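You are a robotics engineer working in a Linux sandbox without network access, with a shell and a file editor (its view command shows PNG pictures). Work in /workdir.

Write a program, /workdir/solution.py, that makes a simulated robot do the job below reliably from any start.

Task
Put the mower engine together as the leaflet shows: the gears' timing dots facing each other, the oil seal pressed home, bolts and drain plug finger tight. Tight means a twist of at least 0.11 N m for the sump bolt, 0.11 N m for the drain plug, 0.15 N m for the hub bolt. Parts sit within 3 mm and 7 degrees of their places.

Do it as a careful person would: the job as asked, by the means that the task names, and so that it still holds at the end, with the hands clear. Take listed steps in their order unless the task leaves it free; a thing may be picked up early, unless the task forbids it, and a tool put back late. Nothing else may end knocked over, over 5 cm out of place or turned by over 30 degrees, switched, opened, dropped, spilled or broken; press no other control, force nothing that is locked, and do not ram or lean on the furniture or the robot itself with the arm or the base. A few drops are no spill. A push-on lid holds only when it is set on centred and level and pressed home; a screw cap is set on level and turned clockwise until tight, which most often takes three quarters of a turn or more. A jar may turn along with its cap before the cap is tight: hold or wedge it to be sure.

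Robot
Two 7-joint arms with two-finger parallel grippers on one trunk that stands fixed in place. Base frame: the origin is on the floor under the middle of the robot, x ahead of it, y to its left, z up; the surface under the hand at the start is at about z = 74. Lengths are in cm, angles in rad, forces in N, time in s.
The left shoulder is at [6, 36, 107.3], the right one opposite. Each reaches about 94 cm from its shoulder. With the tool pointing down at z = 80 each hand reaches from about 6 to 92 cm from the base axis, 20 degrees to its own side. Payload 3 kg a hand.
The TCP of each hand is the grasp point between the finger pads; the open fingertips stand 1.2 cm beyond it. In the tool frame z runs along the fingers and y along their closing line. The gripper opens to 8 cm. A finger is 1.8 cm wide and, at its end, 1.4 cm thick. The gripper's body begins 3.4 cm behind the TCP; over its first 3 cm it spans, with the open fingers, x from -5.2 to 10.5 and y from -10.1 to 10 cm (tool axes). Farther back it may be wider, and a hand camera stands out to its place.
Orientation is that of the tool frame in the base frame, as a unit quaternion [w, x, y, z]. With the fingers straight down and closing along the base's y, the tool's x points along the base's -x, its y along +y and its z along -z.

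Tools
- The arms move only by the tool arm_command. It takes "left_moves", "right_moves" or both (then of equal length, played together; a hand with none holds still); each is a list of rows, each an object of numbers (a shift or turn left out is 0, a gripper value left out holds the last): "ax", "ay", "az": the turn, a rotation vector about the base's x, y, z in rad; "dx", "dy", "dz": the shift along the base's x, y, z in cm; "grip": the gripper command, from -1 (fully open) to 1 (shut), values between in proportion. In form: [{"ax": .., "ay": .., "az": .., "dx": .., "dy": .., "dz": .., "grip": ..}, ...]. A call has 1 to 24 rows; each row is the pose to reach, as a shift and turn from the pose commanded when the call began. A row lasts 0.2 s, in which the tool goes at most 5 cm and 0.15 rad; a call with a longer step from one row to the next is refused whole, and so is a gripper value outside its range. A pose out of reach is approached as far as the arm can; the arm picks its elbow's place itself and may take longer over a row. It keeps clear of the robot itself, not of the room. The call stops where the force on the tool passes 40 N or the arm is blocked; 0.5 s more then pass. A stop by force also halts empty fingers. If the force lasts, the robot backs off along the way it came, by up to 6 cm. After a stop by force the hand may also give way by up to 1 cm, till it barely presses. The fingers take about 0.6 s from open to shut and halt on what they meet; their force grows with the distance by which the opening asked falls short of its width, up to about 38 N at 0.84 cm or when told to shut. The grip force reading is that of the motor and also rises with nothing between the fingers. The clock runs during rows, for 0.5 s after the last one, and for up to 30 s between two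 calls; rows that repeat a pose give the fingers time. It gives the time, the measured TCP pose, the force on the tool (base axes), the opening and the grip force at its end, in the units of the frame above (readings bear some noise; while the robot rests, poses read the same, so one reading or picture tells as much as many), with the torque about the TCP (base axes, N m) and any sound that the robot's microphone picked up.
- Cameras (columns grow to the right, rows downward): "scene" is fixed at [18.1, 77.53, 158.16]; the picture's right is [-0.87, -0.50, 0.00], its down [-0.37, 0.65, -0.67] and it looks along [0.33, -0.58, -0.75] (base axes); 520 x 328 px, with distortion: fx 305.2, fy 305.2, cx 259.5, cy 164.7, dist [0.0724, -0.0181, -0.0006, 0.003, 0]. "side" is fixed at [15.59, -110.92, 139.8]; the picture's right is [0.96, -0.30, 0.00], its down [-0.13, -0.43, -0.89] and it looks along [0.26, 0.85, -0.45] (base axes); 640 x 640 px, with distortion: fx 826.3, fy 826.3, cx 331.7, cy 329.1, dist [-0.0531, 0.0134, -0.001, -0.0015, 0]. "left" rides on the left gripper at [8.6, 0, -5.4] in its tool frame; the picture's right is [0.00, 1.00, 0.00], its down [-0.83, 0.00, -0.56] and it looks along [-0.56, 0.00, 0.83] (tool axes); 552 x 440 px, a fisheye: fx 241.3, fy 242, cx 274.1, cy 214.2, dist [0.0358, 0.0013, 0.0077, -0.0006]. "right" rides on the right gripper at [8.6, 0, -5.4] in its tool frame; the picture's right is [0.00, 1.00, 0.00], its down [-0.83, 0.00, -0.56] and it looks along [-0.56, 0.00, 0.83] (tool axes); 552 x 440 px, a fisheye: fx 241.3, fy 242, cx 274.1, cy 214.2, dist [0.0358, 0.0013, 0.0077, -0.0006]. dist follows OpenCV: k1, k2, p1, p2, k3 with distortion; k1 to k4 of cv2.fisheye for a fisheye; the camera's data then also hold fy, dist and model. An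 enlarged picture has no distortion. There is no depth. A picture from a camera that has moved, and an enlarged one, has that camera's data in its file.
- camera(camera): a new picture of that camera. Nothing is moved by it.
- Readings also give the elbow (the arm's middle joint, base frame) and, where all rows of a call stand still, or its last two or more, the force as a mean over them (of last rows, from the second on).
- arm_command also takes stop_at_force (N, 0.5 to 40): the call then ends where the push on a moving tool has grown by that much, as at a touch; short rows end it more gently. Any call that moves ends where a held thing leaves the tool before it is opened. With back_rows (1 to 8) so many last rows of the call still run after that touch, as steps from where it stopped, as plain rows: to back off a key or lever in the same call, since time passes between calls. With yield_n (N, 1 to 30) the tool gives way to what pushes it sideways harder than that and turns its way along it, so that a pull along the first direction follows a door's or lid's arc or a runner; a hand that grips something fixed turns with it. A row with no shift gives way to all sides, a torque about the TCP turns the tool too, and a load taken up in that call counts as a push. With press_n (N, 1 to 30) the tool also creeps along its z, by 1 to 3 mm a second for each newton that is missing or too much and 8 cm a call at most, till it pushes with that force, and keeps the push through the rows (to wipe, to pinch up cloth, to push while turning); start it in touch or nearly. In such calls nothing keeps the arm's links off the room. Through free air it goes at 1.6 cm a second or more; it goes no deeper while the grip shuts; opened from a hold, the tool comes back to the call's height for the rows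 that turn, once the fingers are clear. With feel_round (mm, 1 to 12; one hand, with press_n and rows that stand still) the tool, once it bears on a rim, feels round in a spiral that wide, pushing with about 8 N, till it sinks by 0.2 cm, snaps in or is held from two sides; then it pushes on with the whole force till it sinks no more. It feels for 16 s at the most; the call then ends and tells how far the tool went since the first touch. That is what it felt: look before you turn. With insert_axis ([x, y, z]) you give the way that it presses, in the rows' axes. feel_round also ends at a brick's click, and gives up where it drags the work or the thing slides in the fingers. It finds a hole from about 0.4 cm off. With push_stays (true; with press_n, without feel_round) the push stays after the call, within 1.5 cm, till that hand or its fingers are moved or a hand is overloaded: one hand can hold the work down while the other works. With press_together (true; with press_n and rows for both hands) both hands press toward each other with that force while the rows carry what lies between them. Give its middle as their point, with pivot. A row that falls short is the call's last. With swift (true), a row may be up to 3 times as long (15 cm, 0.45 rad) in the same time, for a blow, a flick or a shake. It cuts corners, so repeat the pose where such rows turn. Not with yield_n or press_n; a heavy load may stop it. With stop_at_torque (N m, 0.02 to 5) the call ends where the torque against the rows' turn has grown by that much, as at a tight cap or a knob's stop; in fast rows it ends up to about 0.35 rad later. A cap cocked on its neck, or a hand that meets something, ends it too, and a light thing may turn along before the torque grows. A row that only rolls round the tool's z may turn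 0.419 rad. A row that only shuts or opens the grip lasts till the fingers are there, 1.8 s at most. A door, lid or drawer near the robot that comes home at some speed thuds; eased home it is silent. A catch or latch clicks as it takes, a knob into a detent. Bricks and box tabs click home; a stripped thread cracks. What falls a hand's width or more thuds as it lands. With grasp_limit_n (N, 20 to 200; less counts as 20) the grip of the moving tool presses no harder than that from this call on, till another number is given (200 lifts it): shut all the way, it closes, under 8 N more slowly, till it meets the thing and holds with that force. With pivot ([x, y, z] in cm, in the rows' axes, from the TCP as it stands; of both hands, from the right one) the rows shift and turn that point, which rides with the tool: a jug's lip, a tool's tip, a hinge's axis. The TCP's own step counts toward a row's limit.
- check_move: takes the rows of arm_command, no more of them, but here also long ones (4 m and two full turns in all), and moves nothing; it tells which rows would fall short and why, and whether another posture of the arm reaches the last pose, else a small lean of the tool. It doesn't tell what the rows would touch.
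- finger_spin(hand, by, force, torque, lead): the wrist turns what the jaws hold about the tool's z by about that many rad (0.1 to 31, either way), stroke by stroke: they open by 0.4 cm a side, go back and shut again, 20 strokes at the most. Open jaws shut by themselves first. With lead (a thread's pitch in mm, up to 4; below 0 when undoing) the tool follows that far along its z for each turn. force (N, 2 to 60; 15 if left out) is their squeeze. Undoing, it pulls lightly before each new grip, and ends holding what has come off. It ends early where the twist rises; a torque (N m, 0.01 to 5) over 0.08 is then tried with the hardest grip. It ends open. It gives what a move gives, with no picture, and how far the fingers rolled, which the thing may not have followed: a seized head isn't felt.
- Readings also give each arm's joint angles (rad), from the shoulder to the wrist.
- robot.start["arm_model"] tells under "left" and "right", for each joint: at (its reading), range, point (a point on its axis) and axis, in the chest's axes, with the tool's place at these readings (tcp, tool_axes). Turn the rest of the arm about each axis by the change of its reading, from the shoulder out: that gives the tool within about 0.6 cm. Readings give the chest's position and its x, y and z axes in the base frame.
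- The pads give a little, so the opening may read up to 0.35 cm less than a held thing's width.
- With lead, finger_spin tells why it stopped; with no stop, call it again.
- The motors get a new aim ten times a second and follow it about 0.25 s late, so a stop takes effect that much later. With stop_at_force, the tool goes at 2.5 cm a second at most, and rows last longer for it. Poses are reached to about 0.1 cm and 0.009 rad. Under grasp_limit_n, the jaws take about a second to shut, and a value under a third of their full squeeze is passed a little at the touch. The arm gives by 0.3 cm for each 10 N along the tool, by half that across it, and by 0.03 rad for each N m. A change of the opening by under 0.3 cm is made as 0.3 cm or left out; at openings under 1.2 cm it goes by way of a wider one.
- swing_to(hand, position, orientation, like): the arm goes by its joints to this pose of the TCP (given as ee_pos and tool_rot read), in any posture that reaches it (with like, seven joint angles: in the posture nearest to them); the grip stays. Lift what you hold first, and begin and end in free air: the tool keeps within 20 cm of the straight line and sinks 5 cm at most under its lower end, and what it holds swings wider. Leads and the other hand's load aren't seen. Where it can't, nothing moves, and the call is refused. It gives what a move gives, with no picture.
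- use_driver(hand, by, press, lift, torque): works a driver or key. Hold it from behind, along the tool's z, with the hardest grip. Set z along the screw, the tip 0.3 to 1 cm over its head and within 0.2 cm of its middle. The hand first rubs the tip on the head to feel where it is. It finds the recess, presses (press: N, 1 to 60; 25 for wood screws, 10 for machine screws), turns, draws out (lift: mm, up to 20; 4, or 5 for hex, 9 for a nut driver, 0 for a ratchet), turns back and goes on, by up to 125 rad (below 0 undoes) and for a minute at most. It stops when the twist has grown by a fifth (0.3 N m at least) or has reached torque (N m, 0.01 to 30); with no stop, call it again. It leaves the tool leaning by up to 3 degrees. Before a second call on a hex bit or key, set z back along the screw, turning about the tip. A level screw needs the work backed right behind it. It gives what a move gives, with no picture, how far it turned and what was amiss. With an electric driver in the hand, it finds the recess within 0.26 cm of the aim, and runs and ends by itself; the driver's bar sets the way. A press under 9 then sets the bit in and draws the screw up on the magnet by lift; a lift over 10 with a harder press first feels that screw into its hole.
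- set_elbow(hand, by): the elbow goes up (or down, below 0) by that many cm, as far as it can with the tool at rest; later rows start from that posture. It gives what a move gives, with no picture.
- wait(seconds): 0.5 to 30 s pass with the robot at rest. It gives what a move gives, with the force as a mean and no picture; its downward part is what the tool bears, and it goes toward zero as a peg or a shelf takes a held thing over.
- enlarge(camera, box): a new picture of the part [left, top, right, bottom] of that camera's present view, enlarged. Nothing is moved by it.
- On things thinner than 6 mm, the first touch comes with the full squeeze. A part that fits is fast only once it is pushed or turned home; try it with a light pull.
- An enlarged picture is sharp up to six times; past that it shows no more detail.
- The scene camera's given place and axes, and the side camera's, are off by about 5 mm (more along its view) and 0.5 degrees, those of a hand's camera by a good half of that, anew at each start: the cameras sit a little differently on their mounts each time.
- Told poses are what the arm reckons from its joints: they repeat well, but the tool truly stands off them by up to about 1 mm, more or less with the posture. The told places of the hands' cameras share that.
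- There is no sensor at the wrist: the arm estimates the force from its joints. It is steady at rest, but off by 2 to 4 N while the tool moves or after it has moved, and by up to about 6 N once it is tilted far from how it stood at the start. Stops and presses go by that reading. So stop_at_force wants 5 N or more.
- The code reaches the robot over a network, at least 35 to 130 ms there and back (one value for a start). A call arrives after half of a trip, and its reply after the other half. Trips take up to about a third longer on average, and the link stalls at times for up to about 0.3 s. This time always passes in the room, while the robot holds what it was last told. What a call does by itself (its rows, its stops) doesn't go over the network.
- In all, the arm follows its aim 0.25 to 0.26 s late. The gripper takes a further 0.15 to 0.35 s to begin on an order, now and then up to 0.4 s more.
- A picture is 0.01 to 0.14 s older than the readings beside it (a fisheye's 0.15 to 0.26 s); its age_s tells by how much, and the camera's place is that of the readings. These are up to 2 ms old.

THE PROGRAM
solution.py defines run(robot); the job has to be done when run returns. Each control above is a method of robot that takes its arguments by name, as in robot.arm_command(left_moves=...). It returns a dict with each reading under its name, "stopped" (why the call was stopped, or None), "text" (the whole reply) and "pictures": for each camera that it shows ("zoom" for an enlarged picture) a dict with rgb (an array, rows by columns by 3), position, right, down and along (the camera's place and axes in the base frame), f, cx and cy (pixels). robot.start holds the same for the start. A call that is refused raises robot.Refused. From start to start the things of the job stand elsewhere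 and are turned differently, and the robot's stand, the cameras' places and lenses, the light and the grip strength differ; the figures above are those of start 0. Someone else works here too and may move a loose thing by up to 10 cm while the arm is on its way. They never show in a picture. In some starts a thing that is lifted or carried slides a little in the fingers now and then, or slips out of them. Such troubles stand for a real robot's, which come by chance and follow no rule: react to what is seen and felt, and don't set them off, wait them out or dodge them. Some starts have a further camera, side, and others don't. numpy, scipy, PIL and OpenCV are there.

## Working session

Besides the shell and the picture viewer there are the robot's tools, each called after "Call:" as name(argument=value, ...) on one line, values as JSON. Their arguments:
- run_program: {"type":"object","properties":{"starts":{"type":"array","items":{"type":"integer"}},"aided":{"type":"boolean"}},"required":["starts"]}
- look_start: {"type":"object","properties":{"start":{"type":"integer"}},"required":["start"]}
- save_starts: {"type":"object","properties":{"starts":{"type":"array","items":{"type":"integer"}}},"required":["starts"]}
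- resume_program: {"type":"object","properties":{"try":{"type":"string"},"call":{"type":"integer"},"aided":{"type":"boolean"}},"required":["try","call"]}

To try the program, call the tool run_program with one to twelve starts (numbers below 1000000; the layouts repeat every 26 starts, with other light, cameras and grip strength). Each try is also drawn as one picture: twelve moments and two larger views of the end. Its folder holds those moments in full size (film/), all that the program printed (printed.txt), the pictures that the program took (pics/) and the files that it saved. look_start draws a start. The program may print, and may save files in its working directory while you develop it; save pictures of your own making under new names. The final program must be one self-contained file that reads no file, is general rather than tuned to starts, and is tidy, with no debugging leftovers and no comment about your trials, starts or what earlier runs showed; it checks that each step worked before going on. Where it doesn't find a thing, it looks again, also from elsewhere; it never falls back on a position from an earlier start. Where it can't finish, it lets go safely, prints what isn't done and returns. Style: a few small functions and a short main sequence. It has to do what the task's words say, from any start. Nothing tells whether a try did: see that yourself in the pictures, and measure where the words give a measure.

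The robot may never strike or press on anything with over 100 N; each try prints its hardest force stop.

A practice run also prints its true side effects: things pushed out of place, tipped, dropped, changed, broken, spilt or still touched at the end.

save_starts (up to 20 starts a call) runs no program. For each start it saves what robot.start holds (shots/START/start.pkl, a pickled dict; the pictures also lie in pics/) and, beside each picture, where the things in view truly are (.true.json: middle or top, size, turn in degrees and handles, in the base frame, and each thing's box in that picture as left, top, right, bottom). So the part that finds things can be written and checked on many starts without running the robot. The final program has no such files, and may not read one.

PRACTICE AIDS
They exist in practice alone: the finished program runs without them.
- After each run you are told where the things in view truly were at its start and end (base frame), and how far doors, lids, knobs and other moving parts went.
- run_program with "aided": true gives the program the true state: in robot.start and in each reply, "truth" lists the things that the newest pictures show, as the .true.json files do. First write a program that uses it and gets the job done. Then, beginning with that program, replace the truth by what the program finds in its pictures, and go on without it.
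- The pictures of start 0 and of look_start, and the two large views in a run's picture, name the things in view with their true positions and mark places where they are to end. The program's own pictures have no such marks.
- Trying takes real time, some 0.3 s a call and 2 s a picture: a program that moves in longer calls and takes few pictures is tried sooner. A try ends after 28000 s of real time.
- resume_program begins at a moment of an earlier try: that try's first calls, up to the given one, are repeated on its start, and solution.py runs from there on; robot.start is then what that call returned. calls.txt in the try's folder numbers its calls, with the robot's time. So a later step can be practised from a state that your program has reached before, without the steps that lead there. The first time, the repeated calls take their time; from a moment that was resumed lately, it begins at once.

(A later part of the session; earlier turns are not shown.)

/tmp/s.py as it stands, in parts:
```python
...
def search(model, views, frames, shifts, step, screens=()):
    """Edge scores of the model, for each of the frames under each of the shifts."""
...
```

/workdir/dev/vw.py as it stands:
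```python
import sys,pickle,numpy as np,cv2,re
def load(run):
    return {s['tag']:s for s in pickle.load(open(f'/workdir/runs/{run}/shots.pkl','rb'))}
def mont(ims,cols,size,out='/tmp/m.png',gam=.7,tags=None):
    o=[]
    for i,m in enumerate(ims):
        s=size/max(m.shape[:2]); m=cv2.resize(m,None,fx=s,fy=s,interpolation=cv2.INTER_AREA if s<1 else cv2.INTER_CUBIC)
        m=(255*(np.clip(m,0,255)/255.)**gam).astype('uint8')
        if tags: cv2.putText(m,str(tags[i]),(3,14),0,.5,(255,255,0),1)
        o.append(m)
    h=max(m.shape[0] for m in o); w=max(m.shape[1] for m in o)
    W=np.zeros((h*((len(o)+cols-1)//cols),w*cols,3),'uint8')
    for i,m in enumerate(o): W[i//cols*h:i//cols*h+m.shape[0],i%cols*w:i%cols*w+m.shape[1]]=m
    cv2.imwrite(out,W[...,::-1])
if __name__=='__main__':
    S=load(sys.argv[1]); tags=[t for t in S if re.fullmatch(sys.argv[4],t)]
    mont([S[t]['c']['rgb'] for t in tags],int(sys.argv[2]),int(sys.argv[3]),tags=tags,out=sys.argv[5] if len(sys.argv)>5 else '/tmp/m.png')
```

Call:
run_program(starts=[0], aided=true)

```text
start 0: the program ran to its end; ended at 381 s after 244 calls; force stops 2, the hardest at 42 N; side effects: none; picture: runs/011_start0/film.png
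truly, at the start (base frame, cm): crank gear middle [74.5, 35.2, 75.1], turned -44.0 degrees; camshaft middle [45.2, 25.7, 78.0], turned 4.0 degrees; governor gear middle [70.9, 15.2, 75.1], turned 104.0 degrees; governor spool middle [64.6, 13.3, 74.7], turned 79.0 degrees; oil strainer middle [42.7, -25.3, 75.5], turned -86.0 degrees; thrust washer middle [39.5, -18.5, 75.5], turned -90.0 degrees; dowel pin middle [75.2, -19.3, 75.2], turned -74.0 degrees; dowel pin middle [38.4, -10.7, 75.2], turned 82.0 degrees; sump gasket middle [61.1, -23.8, 75.3], turned -90.0 degrees; sump cover middle [46.2, 45.4, 76.6], turned -100.0 degrees; drive pulley middle [73.2, 25.0, 74.9], turned 44.0 degrees; drive hub middle [55.9, 26.7, 75.6], turned -152.0 degrees; oil seal middle [70.3, -2.4, 74.4], turned -92.0 degrees; sump bolt middle [35.9, -24.2, 74.6], turned -108.0 degrees; sump bolt middle [35.1, -35.5, 74.6], turned -31.0 degrees; sump bolt middle [40.7, -7.6, 74.7], turned 27.0 degrees
truly, at the end (base frame, cm): crank gear middle [53.0, 2.8, 82.1], turned -90.0 degrees; camshaft middle [53.0, 8.2, 80.4], turned -91.0 degrees; governor gear middle [48.0, 6.9, 82.1], turned 68.0 degrees; governor spool middle [48.0, 6.9, 83.8], turned -161.0 degrees; oil strainer middle [47.6, 0.4, 81.3], turned -25.0 degrees; thrust washer middle [53.0, 2.8, 83.3], turned -42.0 degrees; dowel pin middle [79.2, 3.4, 75.2], turned -51.0 degrees; dowel pin middle [51.1, -3.6, 82.5], turned -9.0 degrees; sump gasket middle [61.1, -23.8, 75.3], turned -90.0 degrees; sump cover middle [46.2, 45.4, 76.6], turned -100.0 degrees; drive pulley middle [73.2, 25.0, 74.9], turned 44.0 degrees; drive hub middle [55.9, 26.7, 75.6], turned -152.0 degrees; oil seal middle [70.3, -2.4, 74.4],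 turned -92.0 degrees; sump bolt middle [35.9, -24.2, 74.6], turned -108.0 degrees; sump bolt middle [35.1, -35.5, 74.6], turned -31.0 degrees; sump bolt middle [40.7, -7.6, 74.7], turned 27.0 degrees
3 F[0.8, -1.1, -1.8] M[0.15, 0.01, 0.0] o4.01 g0.1 dq 0.03 q [-0.791, -0.649, -0.03, 2.552, -0.019, 1.236, -0.806]
   231 t358 swing r   -> [22.25, -22.15, 34.01] side 180 tilt 15.1 F[2.0, 0.3, 1.0] M[-0.18, 0.23, 0.0] o2.16 g0.1 dq 0.02 q [0.232, 0.365, 0.017, 1.621, -0.087, 0.901, 0.293]
   232 t361 arm_c r 8x[-0.04, 0.1, -20.17, -0.0, 0.0, -0.0] g8.0  -> [22.21, -21.96, 13.85] side 180 tilt 14.8 F[1.3, 1.0, 1.1] M[-0.34, 0.02, -0.11] o7.97 g0.0
  fit_0233_040_dowel share 0.68 at [ 22.114 -22.116  -0.02 ] yaw 0.0 axis [0. 0. 1.] moved [ 0.025  0.057 -0.02 ] turned [0. 0. 0.]
   234 t362 arm_c r 3x[-0.09, -0.15, -2.85, -0.0, -0.0, -0.0]  -> [22.1, -22.1, 10.97] side -180 tilt 15.2 F[2.2, 0.7, 0.8] M[-0.26, 0.27, 0.15] o7.97 g0.0
   235 t365 arm_c r 7x[0.02, -0.01, -4.65, 0.01, 0.0, -0.0] {'stop_at_force': 10.0} -> [22.1, -22.09, 6.36] side 180 tilt 14.9 F[3.1, 1.3, 0.2] M[-0.23, 0.23, -0.16] o7.97 g0.0
  fit_0236_041_dowel share 0.68 at [ 22.147 -22.093  -0.093] yaw 0.0 axis [0. 0. 1.] moved [ 0.033 -0.007 -0.073] turned [0. 0. 0.]
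   237 t367 arm_c r 2x[0.0, 0.0, 0.0, 0.0, 0.0, 0.0] g1.9  -> [22.09, -22.09, 6.36] side 180 tilt 14.9 F[3.2, 1.2, 0.2] M[-0.22, 0.25, -0.17] o1.87 g0.0
   238 t370 arm_c r 10x[0.06, 0.0, -3.61, -0.0, -0.0, -0.0] {'stop_at_force': 10.0} -> [22.2, -22.09, 2.74] side 180 tilt 14.9 F[2.0, 1.3, 0.4] M[-0.14, 0.35, -0.08] o1.87 g0.0
   239 t371 arm_c r 2x[0.0, 0.0, 0.0, 0.0, 0.0, 0.0] g0.0 {'grasp_limit_n': 200} -> [22.2, -22.09, 2.74] side 180 tilt 14.9 F[2.2, 1.2, 0.4] M[-0.14, 0.35, -0.07] o0.89 g37.7
   240 t374 arm_c r 12x[0.0, 0.0, 31.26, 0.0, 0.0, 0.0]  -> [22.15, -22.1, 34.01] side 180 tilt 14.9 F[1.6, 1.4, -0.1] M[-0.09, 0.18, -0.11] o0.89 g37.6
   241 t376 swing r   -> [11.02, -0.92, 33.82] side -111 tilt 15.1 F[0.4, 2.6, -0.3] M[-0.29, 0.24, 0.06] o0.0 g29.4 dq 0.69 q [0.482, 0.328, 0.07, 1.672, 0.171, 0.939, -0.745] heard: thud stopped (right hand): the held thing left the tool; the commanded pose is now the measured one
   242 t379 arm_c r 10x[-11.92, 12.02, -19.87, -0.0, 0.0, 0.89]  -> [-0.65, 10.61, 13.86] side -60 tilt 14.8 F[1.3, 0.5, -0.9] M[-0.06, 0.24, -0.08] o0.0 g28.9
   243 t381 arm_c r 5x[-0.25, 0.49, -2.23, 0.0, 0.0, 0.01] {'stop_at_force': 10.0} -> [-0.95, 11.11, 11.57] side -60 tilt 14.8 F[2.8, 0.3, 1.0] M[-0.05, 0.41, 0.01] o0.0 g29.7
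  fit_0244_042_dowel share 0.00 at [-0.921 11.059  8.737] yaw 120.0 axis [-0.002  0.001  1.   ] moved [0. 0. 0.] turned [0. 0. 0.]
TROUBLE the dowel is not seen in the hand
```

```bash
cd /workdir/runs/011_start0 && cut -c1-250 printed.txt | sed -n 1,135p
```

```text
vantage 180 [0.]
   1 t2 swing r   -> [-23.01, -64.77, 37.98] side 180 tilt 0.3 F[0.7, 1.0, -0.6] M[-0.17, 0.27, -0.03] o7.99 g0.0 dq 0.03 q [-0.792, -0.644, -0.03, 2.55, -0.014, 1.236, -0.813]
   2 t4 swing l   -> [-8.44, 1.97, 33.99] side 180 tilt 0.1 F[-1.3, 0.1, -1.5] M[-0.09, -0.12, 0.09] o7.99 g0.0 dq 0.03 q [0.644, -0.159, 0.037, 2.229, 0.005, 1.072, 0.677]
   3 t5 arm_c l 3x[0.04, 0.03, 0.01, 0.0, 0.0, -0.0]  -> [-8.39, 1.99, 33.99] side 180 tilt 0.0 F[-1.1, -0.1, -1.4] M[-0.06, -0.08, 0.05] o7.99 g0.0
vantage 90 [0.]
   5 t8 swing l   -> [-1.01, 5.44, 33.96] side 90 tilt 0.1 F[0.2, 0.3, -0.1] M[-0.05, -0.05, 0.06] o7.99 g0.0 dq 0.20 q [0.623, -0.037, -0.079, 2.089, -0.002, 1.089, -1.028]
   6 t10 arm_c l 5x[0.01, -0.04, -7.96, 0.0, -0.0, 0.0]  -> [-0.97, 5.39, 26.03] side 90 tilt 0.2 F[1.8, 0.7, -1.6] M[-0.06, 0.05, -0.04] o7.99 g0.0
vantage -90 [inf]
vantage 180 [0.]
   8 t12 arm_c l 6x[0.0, 0.0, 7.97, 0.0, 0.0, 0.0]  -> [-0.98, 5.36, 34.04] side 90 tilt 0.0 F[-1.2, 0.4, 0.0] M[-0.09, -0.06, 0.02] o7.99 g0.0
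   9 t15 swing l   -> [4.58, 2.02, 34.0] side -180 tilt 0.2 F[-2.3, 0.8, -1.0] M[-0.12, -0.21, -0.09] o7.99 g0.0 dq 0.18 q [0.616, 0.159, -0.075, 1.845, 0.014, 1.136, 0.536]
   10 t16 arm_c l 5x[0.02, -0.02, -8.0, 0.0, 0.0, -0.0]  -> [4.6, 1.96, 26.0] side 180 tilt 0.1 F[-1.4, -1.1, 0.7] M[0.03, -0.02, -0.09] o7.99 g0.0
  fit_0011_001_case share 0.90 at [-0.001 -0.012  0.19 ] yaw 0.0 axis [0. 0. 1.] moved [-0.001 -0.012  0.19 ] turned [0.    0.    0.039]
left mount [ 0.256 -0.186  0.108  0.002  0.    -0.003] [52.979  2.748 74.15 ]
vantage 180 [0.]
   12 t18 arm_c l 6x[0.0, 0.0, 8.0, 0.0, 0.0, 0.0]  -> [4.63, 2.03, 34.01] side 180 tilt 0.1 F[-0.5, 1.0, -2.7] M[-0.12, -0.02, -0.02] o7.99 g0.1
   13 t22 swing l   -> [-23.01, 59.23, 38.03] side 180 tilt 0.0 F[0.1, -1.3, 0.2] M[0.16, 0.08, -0.06] o7.99 g0.2 dq 0.03 q [-0.791, -0.646, -0.03, 2.552, -0.019, 1.237, -0.808]
   14 t25 swing r   -> [-8.43, 2.06, 33.95] side 180 tilt 0.1 F[0.9, 1.0, -0.4] M[0.02, 0.17, -0.06] o7.99 g0.0 dq 0.14 q [0.674, 0.037, 0.141, 2.004, -0.005, 1.103, 0.819]
   15 t26 arm_c r 3x[0.03, -0.06, 0.05, -0.0, -0.0, 0.0]  -> [-8.36, 1.94, 34.06] side 180 tilt 0.1 F[0.8, 1.7, -0.4] M[-0.11, 0.1, 0.05] o7.99 g0.0
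vantage 90 [inf]
vantage -90 [0.]
   17 t30 swing r   -> [-1.02, -1.38, 34.0] side -90 tilt 0.3 F[0.8, 0.9, -0.5] M[-0.28, 0.31, -0.2] o7.99 g0.1 dq 0.19 q [0.681, 0.129, 0.003, 1.881, -0.003, 1.136, -0.885]
   18 t31 arm_c r 5x[0.02, -0.02, -8.0, 0.0, -0.0, 0.0]  -> [-1.02, -1.42, 25.98] side -90 tilt 0.3 F[1.5, 1.0, -0.8] M[-0.16, 0.25, 0.05] o7.99 g0.1
vantage 180 [0.]
   20 t33 arm_c r 6x[0.0, 0.0, 8.02, 0.0, 0.0, 0.0]  -> [-0.94, -1.46, 34.02] side -90 tilt 0.3 F[1.5, 0.6, -1.4] M[-0.14, 0.2, -0.07] o7.99 g0.0
   21 t36 swing r   -> [4.64, 2.0, 33.99] side 180 tilt 0.0 F[0.7, 1.3, 0.4] M[-0.24, 0.06, -0.03] o7.99 g0.0 dq 0.18 q [0.742, 0.335, -0.087, 1.599, 0.03, 1.211, 0.651]
   22 t38 arm_c r 5x[-0.04, -0.0, -7.99, 0.0, 0.0, 0.0]  -> [4.54, 1.98, 26.08] side 180 tilt 0.1 F[0.7, 0.9, 0.3] M[-0.21, 0.25, 0.01] o7.99 g0.1
  fit_0023_002_case share 0.85 at [ 0.024 -0.003  0.045] yaw 0.2 axis [0. 0. 1.] moved [ 0.024 -0.003  0.045] turned [0.    0.    0.165]
right mount [-0.092 -0.167 -0.083 -0.004  0.003 -0.004] [53.004  2.757 74.005]
CHECKPOINT 23 {}
===== crank gear
  plan 4.560765811160087 left drop 5.670000000000002
   24 t40 arm_c r 6x[0.0, 0.0, 8.04, 0.0, 0.0, 0.0]  -> [4.53, 1.96, 33.94] side 180 tilt 0.1 F[2.1, 0.9, -0.7] M[-0.27, 0.24, -0.13] o7.99 g0.1
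   25 t44 swing r   -> [-23.08, -64.74, 37.99] side 180 tilt 0.1 F[0.8, 2.0, -0.7] M[-0.28, 0.21, -0.13] o7.99 g0.0 dq 0.03 q [-0.794, -0.648, -0.028, 2.55, -0.016, 1.237, -0.812]
   26 t46 swing l   -> [21.51, 32.33, 33.96] side 151 tilt 0.2 F[-2.0, 0.3, -1.5] M[0.01, -0.23, -0.06] o7.99 g0.2 dq 0.02 q [-0.002, 0.429, 0.019, 1.45, -0.005, 1.264, -0.483]
   27 t49 arm_c l 8x[-0.07, 0.05, -20.48, 0.0, -0.0, -0.01] g8.0  -> [21.39, 32.43, 13.5] side 151 tilt 0.2 F[-0.1, -0.5, -0.2] M[-0.03, -0.05, -0.03] o7.99 g0.0
  fit_0028_003_crankgear share 0.86 at [21.475 32.336  0.027] yaw 46.1 axis [0. 0. 1.] moved [ 0.036 -0.041  0.027] turned [0.   0.   0.13]
   29 t50 arm_c l 3x[0.09, -0.09, -2.5, -0.0, 0.0, 0.01]  -> [21.44, 32.34, 11.02] side 151 tilt 0.2 F[-0.5, 0.4, -1.0] M[-0.02, -0.12, -0.07] o7.99 g0.1
   30 t53 arm_c l 8x[0.04, -0.0, -5.02, -0.0, 0.0, 0.01] {'stop_at_force': 10.0} -> [21.49, 32.35, 6.0] side 151 tilt 0.3 F[-1.2, 1.4, -0.2] M[-0.1, -0.08, -0.1] o7.99 g0.1
  fit_0031_004_crankgear share 0.87 at [21.465 32.369  0.067] yaw 46.4 axis [0. 0. 1.] moved [-0.04   0.002  0.039] turned [ 0.     0.    -0.521]
   32 t55 arm_c l 2x[0.0, 0.0, 0.0, 0.0, 0.0, 0.0] g4.0  -> [21.49, 32.35, 6.01] side 151 tilt 0.3 F[-1.2, 1.4, -0.1] M[-0.1, -0.08, -0.09] o4.01 g0.0
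   33 t57 arm_c l 9x[-0.02, 0.02, -3.47, 0.0, 0.0, 0.0] {'stop_at_force': 10.0} -> [21.46, 32.4, 2.51] side 151 tilt 0.2 F[-0.5, 1.2, -1.4] M[-0.15, 0.06, -0.05] o4.01 g0.1
   34 t58 arm_c l 2x[0.0, 0.0, 0.0, 0.0, 0.0, 0.0] g0.0 {'grasp_limit_n': 200} -> [21.45, 32.39, 2.51] side 151 tilt 0.2 F[-0.7, 1.0, -1.4] M[-0.17, 0.07, -0.04] o3.02 g37.9
   35 t62 arm_c l 12x[0.0, 0.0, 31.49, 0.0, 0.0, 0.0]  -> [21.45, 32.37, 33.98] side 151 tilt 0.5 F[0.3, -0.5, -2.9] M[-0.03, 0.09, -0.02] o3.02 g38.3
   36 t64 swing l   -> [0.14, 0.07, 34.04] side 105 tilt 0.1 F[-0.7, 0.7, -2.5] M[-0.11, -0.12, -0.03] o3.02 g37.9 dq 0.00 q [0.613, 0.079, 0.002, 1.944, -0.003, 1.121, -0.693]
   37 t66 arm_c l 5x[-0.14, -0.04, -10.65, 0.0, 0.0, -0.0]  -> [-0.11, -0.07, 23.32] side 105 tilt 0.3 F[-1.2, -0.4, -2.6] M[0.03, -0.07, 0.02] o3.02 g38.0
   38 t68 arm_c l 4x[0.11, 0.1, -1.93, -0.0, -0.0, 0.0] {'stop_at_force': 10.0} -> [-0.05, 0.09, 21.44] side 105 tilt 0.1 F[-0.6, 0.2, -3.0] M[-0.07, 0.0, 0.02] o3.02 g37.9
  fit_0039_005_crankgear share 0.89 at [-0.079 -0.    18.994] yaw 0.0 axis [-0.003  0.008  1.   ] moved [-0.028 -0.053 -0.003] turned [-0.206 -0.148 -0.185]
  fit_0040_006_case share 0.88 at [-0.037  0.008  0.087] yaw 0.0 axis [0. 0. 1.] moved [-0.037  0.008  0.087] turned [0. 0. 0.]
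   41 t70 arm_c l 3x[0.05, -0.01, -0.36, 0.01, 0.0, -0.0]  -> [-0.02, 0.12, 21.07] side 105 tilt 0.3 F[-1.4, -0.2, -1.4] M[0.01, -0.1, 0.01] o3.02 g37.9
  TRUTH [('crank gear', [0.01, 0.15, 19.62], 0.0, 0)]
   43 t75 arm_c l 24x[0.02, -0.04, -5.38, 0.0, 0.0, -0.0] {'stop_at_force': 10} -> [0.04, 0.06, 15.67] side 105 tilt 0.3 F[0.1, -0.1, -2.0] M[0.0, -0.06, 0.0] o3.02 g37.5
   44 t76 arm_c l 4x[0.0, -0.0, -0.49, 0.0, 0.0, -0.0] {'stop_at_force': 10} -> [0.05, 0.06, 15.19] side 105 tilt 0.3 F[0.1, 0.7, -1.4] M[-0.2, -0.04, -0.04] o3.02 g38.1
  left 0.05504768928286335
  TRUTH [('crank gear', [0.01, 0.05, 13.72], 0.0, 1)]
   46 t78 arm_c l 2x[0.0, 0.0, 0.0, 0.0, 0.0, 0.0] g3.8  -> [0.05, 0.06, 15.2] side 105 tilt 0.3 F[0.3, 0.6, -0.7] M[-0.19, -0.03, -0.04] o3.84 g0.1
   47 t80 arm_c l 6x[0.0, 0.0, 2.0, 0.0, 0.0, 0.0]  -> [0.04, 0.05, 17.24] side 105 tilt 0.3 F[-1.5, -1.1, -1.5] M[0.05, -0.17, -0.16] o3.84 g0.0
  TRUTH [('crank gear', [0.01, 0.05, 8.02], 0.0, 0)]
  fit_0049_007_crankgear share 0.91 at [-0.011  0.007  7.135] yaw 0.2 axis [0. 0. 1.] moved [-0.011  0.007  0.135] turned [0.   0.   0.24]
   50 t82 arm_c l 8x[0.0, 0.0, 16.76, 0.0, 0.0, 0.0]  -> [0.05, 0.01, 33.98] side 105 tilt 0.6 F[-0.4, -0.1, -1.8] M[0.06, 0.03, 0.0] o3.84 g0.1
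CHECKPOINT 50 {'done': 'crank gear'}
===== camshaft
  plan 1.7648850311956266 right drop 0.0
   51 t86 swing l   -> [-23.03, 59.3, 37.98] side 180 tilt 0.2 F[0.2, 0.6, -0.4] M[-0.08, -0.03, -0.05] o3.84 g0.1 dq 0.03 q [-0.794, -0.648, -0.028, 2.55, -0.017, 1.234, -0.812]
   52 t90 swing r   -> [-7.87, 22.9, 34.04] side -41 tilt 15.1 F[1.2, 1.0, 0.7] M[-0.17, 0.28, -0.25] o7.99 g0.0 dq 0.03 q [1.086, 0.667, -0.017, 1.075, -0.248, 1.461, -1.319]
   53 t92 arm_c r 6x[0.04, -0.02, -15.45, 0.0, 0.0, 0.0] g8.0  -> [-7.8, 22.9, 18.53] side -41 tilt 15.0 F[2.9, 0.2, 0.8] M[-0.15, 0.36, -0.17] o7.99 g0.1
  fit_0054_008_camshaft share 0.85 at [-7.763 22.95   0.018] yaw 94.3 axis [0. 0. 1.] moved [ 0.068 -0.048  0.018] turned [0.    0.    0.331]
   55 t93 arm_c r 4x[0.04, 0.05, -7.42, 0.0, -0.0, 0.01]  -> [-7.75, 22.86, 11.08] side -41 tilt 14.9 F[1.1, -0.2, 0.4] M[-0.02, 0.23, -0.2] o7.99 g0.1
  fit_0056_009_camshaft share 0.80 at [-7.773 22.966 -0.077] yaw 94.4 axis [0. 0. 1.] moved [-0.009  0.017 -0.096] turned [0.    0.    0.019]
   57 t95 arm_c r 2x[0.0, 0.0, 0.0, 0.0, 0.0, 0.0] g2.3  -> [-7.75, 22.86, 11.1] side -41 tilt 14.9 F[1.4, 0.0, 0.5] M[-0.03, 0.25, -0.2] o2.33 g0.0
   58 t98 arm_c r 10x[-0.02, 0.11, -3.59, -0.0, -0.0, 0.0] {'stop_at_force': 10.0} -> [-7.71, 23.03, 7.57] side -41 tilt 14.9 F[1.3, -0.4, 1.2] M[0.01, 0.24, 0.04] o2.33 g0.0
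   59 t99 arm_c r 2x[0.0, 0.0, 0.0, 0.0, 0.0, 0.0] g0.0 {'grasp_limit_n': 200} -> [-7.71, 23.04, 7.57] side -41 tilt 15.0 F[1.6, 0.0, 1.3] M[0.03, 0.22, 0.04] o1.34 g38.2
   60 t102 arm_c r 11x[0.0, 0.0, 26.43, 0.0, 0.0, 0.0]  -> [-7.81, 23.02, 34.0] side -41 tilt 14.9 F[1.1, 1.9, -1.6] M[-0.16, 0.0, -0.08] o1.34 g38.4
   61 t104 swing r   -> [0.04, 5.37, 34.02] side -135 tilt 14.8 F[1.4, 0.8, -1.0] M[-0.14, 0.36, -0.08] o1.34 g38.0 dq 0.04 q [0.787, 0.485, -0.042, 1.325, 0.009, 1.592, -0.037]
   62 t106 arm_c r 6x[0.03, -0.03, -13.07, -0.0, 0.0, -0.0]  -> [0.1, 5.27, 20.9] side -135 tilt 15.1 F[0.6, -0.2, -2.6] M[-0.07, 0.31, -0.02] o1.34 g38.3
   63 t110 arm_c r 11x[-0.03, 0.07, -8.35, 0.0, -0.0, -0.0] {'stop_at_force': 10.0} -> [0.07, 5.37, 12.59] side -135 tilt 15.1 F[0.9, 1.2, -1.3] M[-0.23, 0.13, 0.0] o1.34 g38.1
  fit_0064_010_camshaft share 0.88 at [-0.049  5.33   4.958] yaw -0.1 axis [ 0.003 -0.002  1.   ] moved [-0.05  -0.096  0.016] turned [ 0.17   0.148 -0.087]
  fit_0065_011_case share 0.84 at [-0.018 -0.008 -0.055] yaw 0.0 axis [0. 0. 1.] moved [-0.018 -0.008 -0.055] turned [0. 0. 0.]
   66 t112 arm_c r 4x[0.01, 0.08, -0.51, -0.0, -0.0, 0.0]  -> [0.08, 5.51, 12.11] side -135 tilt 15.1 F[0.6, 1.1, -1.4] M[-0.19, 0.12, -0.09] o1.34 g37.8
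  TRUTH [('camshaft', [0.01, 5.55, 8.42], 0.0, 0)]
   68 t115 arm_c r 11x[0.0, -0.06, -2.13, -0.0, -0.0, 0.0] {'stop_at_force': 10} -> [0.09, 5.42, 9.97] side -135 tilt 15.1 F[0.8, -0.3, -0.4] M[-0.09, 0.14, -0.04] o1.34 g37.9
  left 0.029822276937141325
  TRUTH [('camshaft', [0.01, 5.45, 6.32], 0.0, 0)]
   70 t116 arm_c r 2x[0.0, 0.0, 0.0, 0.0, 0.0, 0.0] g2.1  -> [0.08, 5.43, 9.98] side -135 tilt 15.3 F[1.2, -0.6, -0.1] M[-0.02, 0.29, -0.09] o2.16 g0.1
   71 t118 arm_c r 6x[0.0, 0.0, 2.0, 0.0, 0.0, 0.0]  -> [0.09, 5.39, 11.89] side -135 tilt 15.3 F[0.5, 0.8, 0.6] M[-0.26, 0.12, -0.05] o2.16 g0.1
  TRUTH [('camshaft', [0.01, 5.45, 6.32], 0.0, 0)]
  fit_0073_012_camshaft share 0.76 at [0.008 5.342 2.351] yaw -0.0 axis [-0. -0.  1.] moved [ 0.008 -0.058 -0.049] turned [-0.     0.    -0.041]
   74 t121 arm_c r 10x[0.0, 0.0, 22.11, 0.0, 0.0, 0.0]  -> [0.12, 5.4, 34.04] side -135 tilt 15.3 F[2.2, 1.0, -0.8] M[-0.09, 0.5, -0.23] o2.16 g0.1
CHECKPOINT 74 {'done': 'camshaft'}
===== strainer
  plan 2.192547133064051 left drop 0.029999999999986926
   75 t125 swing r   -> [-23.01, -64.74, 38.01] side -180 tilt 0.2 F[1.8, 0.4, 0.9] M[0.01, 0.17, -0.07] o2.16 g0.1 dq 0.03 q [-0.791, -0.646, -0.031, 2.548, -0.017, 1.239, -0.812]
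   76 t130 swing l   -> [-10.26, -28.03, 34.02] side 0 tilt 15.2 F[-0.5, 0.9, -2.2] M[-0.13, -0.14, -0.01] o3.84 g0.1 dq 0.01 q [1.129, 0.45, -0.058, 1.461, -0.234, 1.115, -1.97]
   77 t132 arm_c l 7x[-0.03, -0.02, -19.73, 0.0, 0.0, -0.0] g8.0  -> [-10.32, -28.1, 14.26] side -0 tilt 14.8 F[-0.5, -0.7, -1.6] M[-0.2, -0.15, 0.1] o7.99 g0.1
  fit_0078_013_strainer share 0.86 at [-10.477 -28.125   0.006] yaw 0.0 axis [0. 0. 1.] moved [0.055 0.047 0.006] turned [0. 0. 0.]
   79 t133 arm_c l 3x[-0.16, -0.02, -3.26, -0.0, -0.0, -0.0]  -> [-10.43, -28.11, 11.01] side 0 tilt 14.9 F[-0.6, 1.0, -0.4] M[-0.15, -0.09, 0.06] o7.99 g0.0
   80 t136 arm_c l 7x[-0.05, -0.01, -4.21, 0.0, -0.0, -0.0] {'stop_at_force': 10.0} -> [-10.5, -28.13, 6.78] side 0 tilt 14.9 F[0.4, -0.4, 0.2] M[-0.04, -0.03, 0.01] o7.99 g0.1
  fit_0081_014_strainer share 0.77 at [-10.479 -28.123   0.   ] yaw 0.0 axis [0. 0. 1.] moved [-0.002 -0.028 -0.006] turned [0. 0. 0.]
   82 t138 arm_c l 2x[0.0, 0.0, 0.0, 0.0, 0.0, 0.0] g2.9  -> [-10.51, -28.13, 6.79] side 0 tilt 14.9 F[0.4, -0.4, 0.2] M[-0.05, -0.02, 0.01] o2.88 g0.0
   83 t140 arm_c l 10x[0.03, 0.01, -3.5, 0.0, -0.0, -0.0] {'stop_at_force': 10.0} -> [-10.52, -28.13, 3.26] side -0 tilt 15.2 F[-1.5, 0.7, 1.0] M[-0.15, -0.18, 0.03] o2.88 g0.0
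   84 t141 arm_c l 2x[0.0, 0.0, 0.0, 0.0, 0.0, 0.0] g0.0 {'grasp_limit_n': 200} -> [-10.52, -28.13, 3.26] side -0 tilt 15.2 F[-1.4, 0.7, 1.0] M[-0.14, -0.18, 0.04] o1.87 g38.0
   85 t144 arm_c l 12x[0.0, 0.0, 30.74, 0.0, 0.0, 0.0]  -> [-10.5, -28.03, 34.11] side -0 tilt 15.1 F[-0.7, -0.3, -0.6] M[-0.08, -0.05, 0.04] o1.87 g38.0
   86 t146 swing l   -> [-5.39, -2.4, 33.97] side 60 tilt 15.1 F[-1.4, -1.1, -0.4] M[0.12, -0.16, 0.08] o1.87 g38.4 dq 0.03 q [0.817, 0.033, -0.03, 1.998, -0.272, 1.194, -1.199]
   87 t149 arm_c l 8x[-0.01, -0.04, -20.32, 0.0, -0.0, 0.0]  -> [-5.37, -2.41, 13.69] side 60 tilt 15.1 F[-1.2, -0.4, 0.7] M[0.07, -0.22, -0.01] o1.87 g37.5
   88 t151 arm_c l 5x[-0.03, -0.03, -2.41, 0.0, -0.0, 0.0] {'stop_at_force': 10.0} -> [-5.51, -2.49, 11.32] side 60 tilt 15.1 F[-1.0, 0.7, 0.0] M[-0.25, -0.09, -0.02] o1.87 g37.8
  fit_0089_015_strainer share 0.93 at [-5.608 -2.62   7.955] yaw 60.0 axis [0.017 0.023 1.   ] moved [-0.104 -0.167 -0.106] turned [-1.271  0.873  0.005]
  fit_0090_016_case share 0.88 at [-0.092 -0.077  0.039] yaw 0.0 axis [0. 0. 1.] moved [-0.092 -0.077  0.039] turned [0. 0. 0.]
   91 t152 arm_c l 3x[0.07, 0.07, -0.29, 0.02, -0.02, 0.0]  -> [-5.37, -2.43, 11.05] side 60 tilt 16.9 F[-0.6, -2.3, -0.9] M[0.09, -0.12, -0.04] o1.87 g38.2
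  TRUTH [('oil strainer', [-5.29, -2.25, 9.22], 64.0, 2)]
   93 t154 arm_c l 8x[-0.07, 0.01, -1.41, -0.0, 0.01, 0.0] {'stop_at_force': 10} -> [-5.45, -2.48, 9.55] side 60 tilt 16.7 F[0.4, -1.5, -3.1] M[-0.05, -0.13, 0.1] o1.87 g38.4
  left 0.10403190864796012
  TRUTH [('oil strainer', [-5.39, -2.35, 7.72], 65.0, 0)]
   95 t156 arm_c l 2x[0.0, 0.0, 0.0, 0.0, 0.0, 0.0] g2.7  -> [-5.45, -2.48, 9.55] side 60 tilt 16.7 F[0.2, -0.7, -2.7] M[-0.04, -0.13, 0.1] o2.66 g0.1
   96 t157 arm_c l 6x[0.0, 0.0, 2.0, 0.0, 0.0, 0.0]  -> [-5.39, -2.42, 11.58] side 60 tilt 16.7 F[0.1, 1.2, -0.8] M[-0.17, -0.05, -0.05] o2.66 g0.0
  TRUTH [('oil strainer', [-5.39, -2.35, 7.22], 65.0, 0)]
  fit_0098_017_strainer share 0.88 at [-5.465 -2.455  5.842] yaw 60.0 axis [-0.  0.  1.] moved [-0.075 -0.055 -0.358] turned [0. 0. 0.]
   99 t159 arm_c l 3x[0.0, 0.0, 1.5, 0.0, 0.0, 0.0]  -> [-5.4, -2.42, 13.09] side 60 tilt 16.7 F[-1.3, 1.8, -2.0] M[-0.19, -0.24, 0.03] o2.66 g0.0
   100 t160 arm_c l 5x[0.01, 0.02, 0.31, -0.25, 0.14, -0.0] g0.0  -> [-5.4, -2.37, 13.42] side 60 tilt 0.3 F[-1.0, 1.5, -1.1] M[-0.13, -0.13, -0.06] o0.0 g29.7
   101 t162 arm_c l 2x[0.0, 0.0, 0.0, 0.0, 0.0, 0.0] g0.0  -> [-5.4, -2.37, 13.41] side 60 tilt 0.2 F[-1.0, 1.6, -1.1] M[-0.13, -0.13, -0.05] o0.0 g29.6
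   102 t166 arm_c l 19x[0.01, -0.03, -3.31, -0.0, 0.0, 0.0] {'stop_at_force': 8} -> [-5.43, -2.39, 10.12] side 60 tilt 0.3 F[0.1, -0.8, 0.0] M[-0.03, -0.12, 0.03] o0.0 g29.4
  TRUTH [('oil strainer', [-5.39, -2.35, 7.22], 65.0, 0)]
   104 t168 arm_c l 8x[0.0, 0.0, 0.0, 0.0, 0.0, 0.0] {'press_n': 10} -> [-5.35, -2.48, 9.96] side 60 tilt 0.2 F[-4.2, 2.6, 11.1] M[0.04, -0.3, -0.04] o0.0 g29.5
  TRUTH [('oil strainer', [-5.29, -2.35, 7.22], 65.0, 0)]
   106 t170 arm_c l 8x[0.0, 0.0, 0.0, 0.0, 0.0, 0.0] {'press_n': 20} -> [-5.36, -2.47, 9.95] side 60 tilt 0.3 F[-6.7, 4.0, 21.4] M[0.08, -0.25, -0.03] o0.0 g29.1
  TRUTH [('oil strainer', [-5.29, -2.35, 7.22], 65.0, 0)]
   108 t173 arm_c l 8x[0.0, 0.0, 0.0, 0.0, 0.0, 0.0] {'press_n': 30} -> [-5.35, -2.48, 9.95] side 60 tilt 0.3 F[-9.3, 6.5, 30.4] M[0.12, -0.16, -0.04] o0.0 g29.6
  TRUTH [('oil strainer', [-5.29, -2.35, 7.22], 65.0, 0)]
   110 t174 arm_c l 10x[0.0, 0.0, -0.8, 0.0, 0.0, 0.0]  -> [-5.22, -2.48, 9.95] side 60 tilt 0.3 F[-1.4, 0.3, 0.9] M[-0.08, -0.06, 0.04] o1.01 g0.1 stopped in row 5 (left hand): the force on the tool passed its limit at 41 N (the readings are from af
  TRUTH [('oil strainer', [-5.39, -2.35, 7.22], 65.0, 0)]
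   112 t176 arm_c l 3x[0.0, 0.0, 3.0, 0.0, 0.0, 0.0]  -> [-5.34, -2.42, 12.89] side 60 tilt 0.3 F[0.0, 0.5, -1.8] M[-0.12, 0.0, -0.08] o0.0 g0.1
   113 t177 arm_c l 2x[0.0, 0.0, 0.0, 0.0, 0.0, 0.0] g4.0  -> [-5.34, -2.43, 12.88] side 60 tilt 0.3 F[0.1, 0.5, -1.8] M[-0.12, 0.01, -0.09] o4.01 g0.1
  fit_0114_018_strainer share 0.91 at [-5.385 -2.415  5.863] yaw 60.0 axis [-0.  0.  1.] moved [ 0.005 -0.015 -0.337] turned [0. 0. 0.]
   115 t180 arm_c l 10x[0.0, 0.0, 21.12, 0.0, 0.0, 0.0]  -> [-5.33, -2.43, 34.05] side 60 tilt 0.4 F[-0.3, -0.4, -2.0] M[0.11, -0.1, -0.04] o4.01 g0.1
CHECKPOINT 115 {'done': 'strainer'}
===== governor gear
```

```bash
cd /workdir/runs/011_start0 && sed -n 135,400p printed.txt | sed -E 's/ M\[[^]]*\]//; s/ q \[[^]]*\]//' | grep -E 'TRUTH|fit_|=====|plan|left|stop[pe]|heard|press|grasp_limit' | cut -c1-260
```

```text
===== governor gear
  plan 3.0332437694719117 left drop 0.0
  fit_0118_019_governorgear share 0.91 at [17.906 12.453  0.028] yaw -162.5 axis [0. 0. 1.] moved [-0.002  0.006  0.028] turned [0.    0.    0.121]
  fit_0121_020_governorgear share 0.94 at [17.863 12.459  0.094] yaw -162.4 axis [0. 0. 1.] moved [-0.074  0.005  0.066] turned [0.    0.    0.009]
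   124 t197 arm_c l 2x[0.0, 0.0, 0.0, 0.0, 0.0, 0.0] g0.0 {'grasp_limit_n': 200} -> [17.84, 12.49, 2.78] side -177 tilt 14.8 F[-1.0, 0.3, -0.3] o1.44 g37.6
  fit_0129_021_governorgear share 0.85 at [-4.976  4.059 10.939] yaw 161.1 axis [-0.002  0.002  1.   ] moved [ 0.061 -0.096  0.045] turned [-0.188  0.153 -0.166]
  fit_0130_022_case share 0.92 at [-0.074  0.024  0.06 ] yaw 0.0 axis [0. 0. 1.] moved [-0.074  0.024  0.06 ] turned [0. 0. 0.]
  TRUTH [('governor gear', [-4.99, 4.05, 11.22], 158.0, 0)]
  left 0.13628017707390908
  TRUTH [('governor gear', [-4.99, 4.15, 8.02], 158.0, 1)]
  TRUTH [('governor gear', [-4.99, 4.15, 8.02], 158.0, 0)]
  fit_0138_023_governorgear share 0.92 at [-5.066  4.074  7.093] yaw 162.2 axis [ 0. -0.  1.] moved [-0.056  0.034  0.093] turned [-0.    -0.     0.781]
===== washer
  plan 3.5297749255065187 left drop 4.700000000000003
  fit_0142_024_washer share 0.83 at [-13.465 -21.335   1.365] yaw 0.0 axis [0. 0. 1.] moved [ 0.026  0.038 -0.035] turned [0. 0. 0.]
  fit_0145_025_washer share 0.70 at [-13.403 -21.309   1.369] yaw 0.0 axis [0. 0. 1.] moved [ 0.003 -0.004  0.004] turned [0. 0. 0.]
   148 t232 arm_c l 2x[0.0, 0.0, 0.0, 0.0, 0.0, 0.0] g0.0 {'grasp_limit_n': 200} -> [-13.41, -21.3, 2.66] side 180 tilt 0.0 F[-0.7, 0.6, 0.1] o3.65 g38.2
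  fit_0153_026_washer share 0.83 at [-0.035 -0.026 19.021] yaw 29.9 axis [0.006 0.003 1.   ] moved [-0.027 -0.008  0.033] turned [ 0.001  0.058 -0.   ]
  fit_0154_027_case share 0.90 at [-0.036  0.003  0.077] yaw 0.0 axis [0. 0. 1.] moved [-0.036  0.003  0.077] turned [0. 0. 0.]
  TRUTH [('thrust washer', [-0.09, -0.05, 18.72], 30.0, 0)]
  left 0.04277100819377259
  TRUTH [('thrust washer', [-0.09, 0.05, 14.02], 30.0, 0)]
  TRUTH [('thrust washer', [0.01, 0.05, 9.22], 48.0, 0)]
  fit_0162_028_washer share 0.86 at [-0.03   0.064  9.194] yaw 30.0 axis [0. 0. 1.] moved [-0.03   0.064 -0.006] turned [0. 0. 0.]
===== spool
  plan 3.0891348363798765 left drop 0.0
  fit_0166_029_spool share 0.92 at [11.631 10.521  0.036] yaw 0.0 axis [0. 0. 1.] moved [0.022 0.024 0.036] turned [0. 0. 0.]
  fit_0169_030_spool share 0.93 at [11.672 10.55   0.12 ] yaw 0.0 axis [0. 0. 1.] moved [0.071 0.029 0.083] turned [0. 0. 0.]
   172 t272 arm_c l 2x[0.0, 0.0, 0.0, 0.0, 0.0, 0.0] g0.0 {'grasp_limit_n': 200} -> [11.7, 10.58, 1.95] side 30 tilt 15.4 F[-0.5, 0.3, -2.4] o1.18 g38.6
  fit_0177_031_spool share 0.83 at [-4.994  3.943 10.664] yaw 120.0 axis [-0.006  0.008  1.   ] moved [ 0.006 -0.099 -0.086] turned [-0.593 -0.221 -0.   ]
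  fit_0178_032_case share 0.92 at [-0.079  0.033  0.05 ] yaw 0.0 axis [0. 0. 1.] moved [-0.079  0.033  0.05 ] turned [0. 0. 0.]
  TRUTH [('governor spool', [-5.09, 4.15, 11.02], -71.0, 1)]
  left 0.08003316634792715
  TRUTH [('governor spool', [-4.99, 4.15, 9.72], -71.0, 0)]
  TRUTH [('governor spool', [-4.99, 4.15, 9.72], -71.0, 0)]
  fit_0186_033_spool share 0.92 at [-5.042  4.063  9.136] yaw 120.0 axis [ 0. -0.  1.] moved [-0.032  0.023  0.086] turned [0. 0. 0.]
===== dowel
  plan 2.0340121002258806 left drop 0.0
  fit_0190_034_dowel share 0.86 at [-14.602 -13.481  -0.017] yaw 0.0 axis [0. 0. 1.] moved [-0.011 -0.028 -0.017] turned [0. 0. 0.]
  fit_0193_035_dowel share 0.85 at [-14.61  -13.48    0.005] yaw 0.0 axis [0. 0. 1.] moved [-0.037  0.     0.022] turned [0. 0. 0.]
   196 t309 arm_c l 2x[0.0, 0.0, 0.0, 0.0, 0.0, 0.0] g0.0 {'grasp_limit_n': 200} -> [-14.61, -13.51, 2.64] side -165 tilt 0.4 F[0.7, 1.7, 0.0] o0.86 g38.3
  fit_0201_036_dowel share 0.85 at [-1.925 -6.462  8.934] yaw -90.2 axis [0.002 0.021 1.   ] moved [-0.021 -0.169  0.05 ] turned [-1.201  0.007 -0.004]
  fit_0202_037_case share 0.90 at [-0.034 -0.023  0.049] yaw 0.0 axis [0. 0. 1.] moved [-0.034 -0.023  0.049] turned [0. 0. 0.]
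  TRUTH [('dowel pin', [22.21, -22.05, 1.12], 16.0, 0), ('dowel pin', [-1.89, -6.15, 9.42], 82.0, 2)]
   205 t324 arm_c l 8x[-0.06, -0.02, -1.49, 0.0, 0.01, -0.0] {'stop_at_force': 10} -> [-1.91, -6.31, 10.15] side 105 tilt 1.1 F[0.6, -1.1, -3.1] o0.86 g38.2 stopped in row 7 (left hand): the force on the tool changed by as much as was asked; the commanded pose
   206 t325 arm_c l 5x[-0.06, 0.1, -0.71, 0.0, -0.0, -0.0] {'stop_at_force': 10} -> [-1.9, -6.31, 10.14] side 105 tilt 1.0 F[-0.6, -0.5, 0.6] o0.86 g37.9 stopped in row 4 (left hand): the force on the tool changed by as much as was asked; the commanded pose no
  left 0.7127971261525592
  TRUTH [('dowel pin', [22.21, -22.05, 1.12], 16.0, 0), ('dowel pin', [-1.89, -6.25, 8.62], 82.0, 1)]
  TRUTH [('dowel pin', [22.21, -22.05, 1.12], 16.0, 0), ('dowel pin', [-1.89, -6.25, 8.62], 82.0, 1)]
  fit_0211_038_dowel share 0.59 at [-1.953 -6.314  6.736] yaw -90.0 axis [0. 0. 1.] moved [-0.029 -0.007 -0.064] turned [0. 0. 0.]
   215 t335 arm_c l 19x[-0.02, -0.02, -3.32, -0.0, 0.0, 0.0] {'stop_at_force': 8} -> [-1.89, -6.28, 11.05] side 105 tilt 0.2 F[-1.9, 0.5, -0.8] o0.0 g29.8 stopped in row 15 (left hand): the force on the tool changed by as much as was asked; the commanded pose 
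   216 t337 arm_c l 7x[-0.03, -0.02, -0.95, -0.0, 0.0, 0.0] {'stop_at_force': 8} -> [-1.89, -6.3, 11.04] side 105 tilt 0.2 F[-0.2, 0.5, -1.3] o0.0 g29.4 stopped in row 4 (left hand): the force on the tool changed by as much as was asked; the commanded pose now
  TRUTH [('dowel pin', [22.21, -22.05, 1.12], 16.0, 0), ('dowel pin', [-1.89, -6.35, 8.62], 82.0, 4)]
   218 t339 arm_c l 8x[0.0, 0.0, 0.0, 0.0, 0.0, 0.0] {'press_n': 10} -> [-1.83, -6.36, 11.02] side 105 tilt 0.4 F[-3.1, 1.2, 10.2] o0.0 g29.4
  TRUTH [('dowel pin', [22.21, -22.05, 1.12], 16.0, 0), ('dowel pin', [-1.89, -6.35, 8.52], 82.0, 6)]
   220 t341 arm_c l 8x[0.0, 0.0, 0.0, 0.0, 0.0, 0.0] {'press_n': 20} -> [-1.8, -6.37, 10.99] side 105 tilt 0.5 F[-4.2, 4.7, 19.6] o0.0 g29.2
  TRUTH [('dowel pin', [22.21, -22.05, 1.12], 16.0, 0), ('dowel pin', [-1.89, -6.35, 8.52], 82.0, 7)]
   222 t344 arm_c l 8x[0.0, 0.0, 0.0, 0.0, 0.0, 0.0] {'press_n': 30} -> [-1.73, -6.34, 10.93] side 105 tilt 0.2 F[-7.3, 9.0, 30.0] o0.0 g28.8
  TRUTH [('dowel pin', [22.21, -22.05, 1.12], 16.0, 0), ('dowel pin', [-1.89, -6.35, 8.52], 82.0, 8)]
   224 t345 arm_c l 10x[0.0, 0.0, -0.8, 0.0, 0.0, 0.0]  -> [-1.66, -6.44, 10.88] side 105 tilt 0.2 F[0.3, 1.4, 2.5] o1.01 g0.9 stopped in row 5 (left hand): the force on the tool passed its limit at 42 N (the readings are from after the stop); the commanded po
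  TRUTH [('dowel pin', [22.21, -22.05, 1.12], 16.0, 0), ('dowel pin', [-1.89, -6.35, 8.42], 82.0, 5)]
  fit_0228_039_dowel share 0.65 at [-1.937 -6.309  6.822] yaw -90.0 axis [0. 0. 1.] moved [-0.013 -0.002  0.022] turned [0. 0. 0.]
===== dowel
  plan 3.0655258273892647 right drop 0.0
  fit_0233_040_dowel share 0.68 at [ 22.114 -22.116  -0.02 ] yaw 0.0 axis [0. 0. 1.] moved [ 0.025  0.057 -0.02 ] turned [0. 0. 0.]
  fit_0236_041_dowel share 0.68 at [ 22.147 -22.093  -0.093] yaw 0.0 axis [0. 0. 1.] moved [ 0.033 -0.007 -0.073] turned [0. 0. 0.]
   239 t371 arm_c r 2x[0.0, 0.0, 0.0, 0.0, 0.0, 0.0] g0.0 {'grasp_limit_n': 200} -> [22.2, -22.09, 2.74] side 180 tilt 14.9 F[2.2, 1.2, 0.4] o0.89 g37.7
   241 t376 swing r   -> [11.02, -0.92, 33.82] side -111 tilt 15.1 F[0.4, 2.6, -0.3] o0.0 g29.4 dq 0.69 heard: thud stopped (right hand): the held thing left the tool; the commanded pose is now the measured one
  fit_0244_042_dowel share 0.00 at [-0.921 11.059  8.737] yaw 120.0 axis [-0.002  0.001  1.   ] moved [0. 0. 0.] turned [0. 0. 0.]
```

View /workdir/runs/011_start0/film.png

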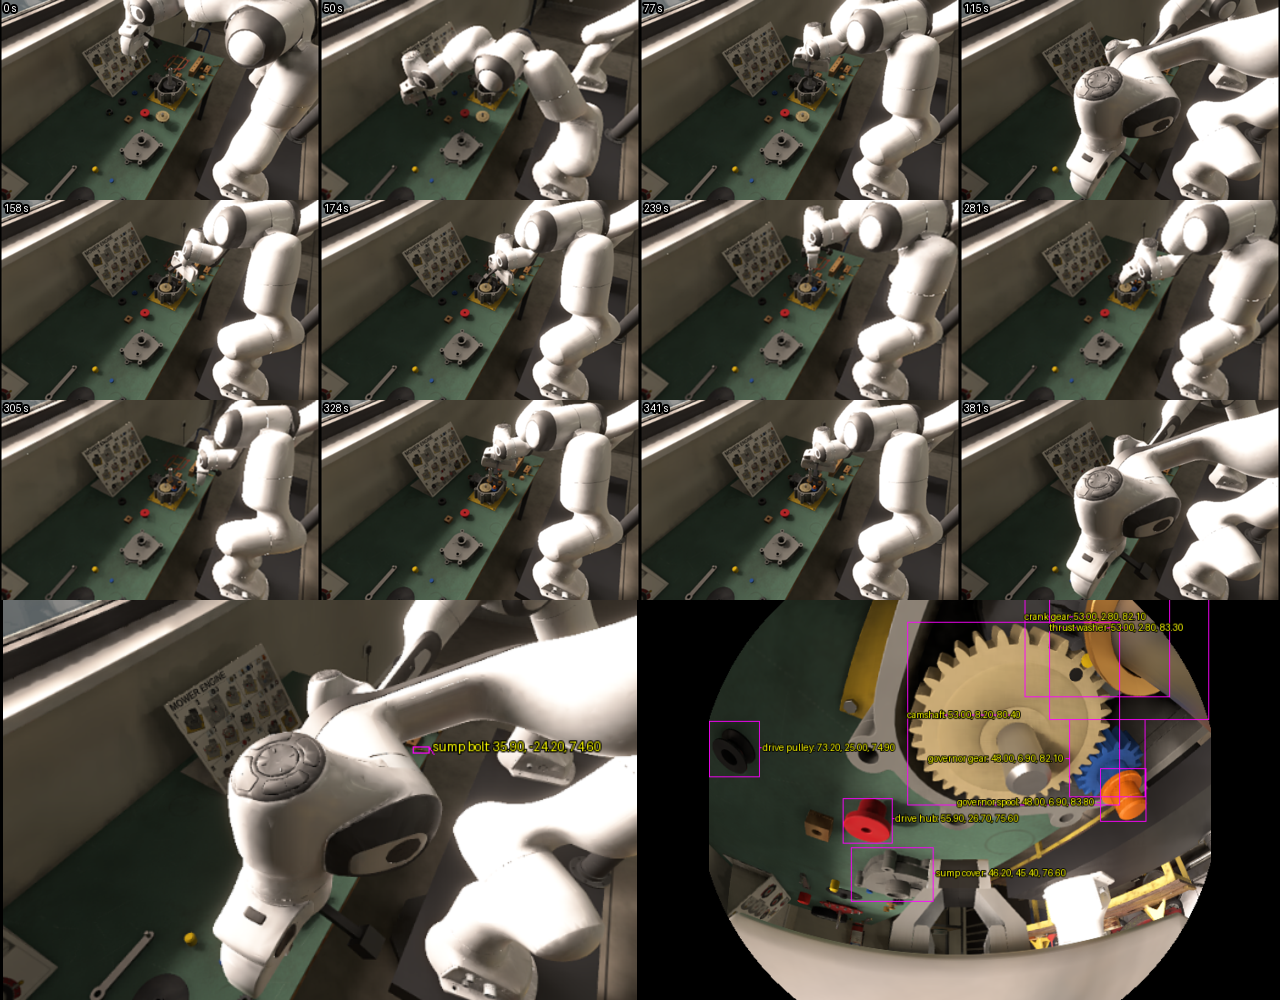

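```bash
cd /workdir && cat > dev/fits.py <<'E'
import sys,glob,re,cv2
sys.path.insert(0,'/workdir/dev')
from vw import mont
d=glob.glob(f'/workdir/runs/{sys.argv[1]}*')[0]
fs=[f for f in sorted(glob.glob(d+'/*.jpg')) if re.search(sys.argv[4],f.split('/')[-1])]
print(len(fs))
mont([cv2.imread(f)[...,::-1] for f in fs[:24]],int(sys.argv[2]),int(sys.argv[3]),gam=1,tags=[f.split('/')[-1][4:-4] for f in fs])
E
python3 dev/fits.py 011 4 400 '_0(05|06|10|15|18|21|26|31|36|38|39|41)_'; ls runs/011_start0/film
```

```text
12
00_0s.png
01_50s.png
02_77s.png
03_115s.png
04_158s.png
05_174s.png
06_239s.png
07_281s.png
08_305s.png
09_328s.png
10_341s.png
11_381s.png
```

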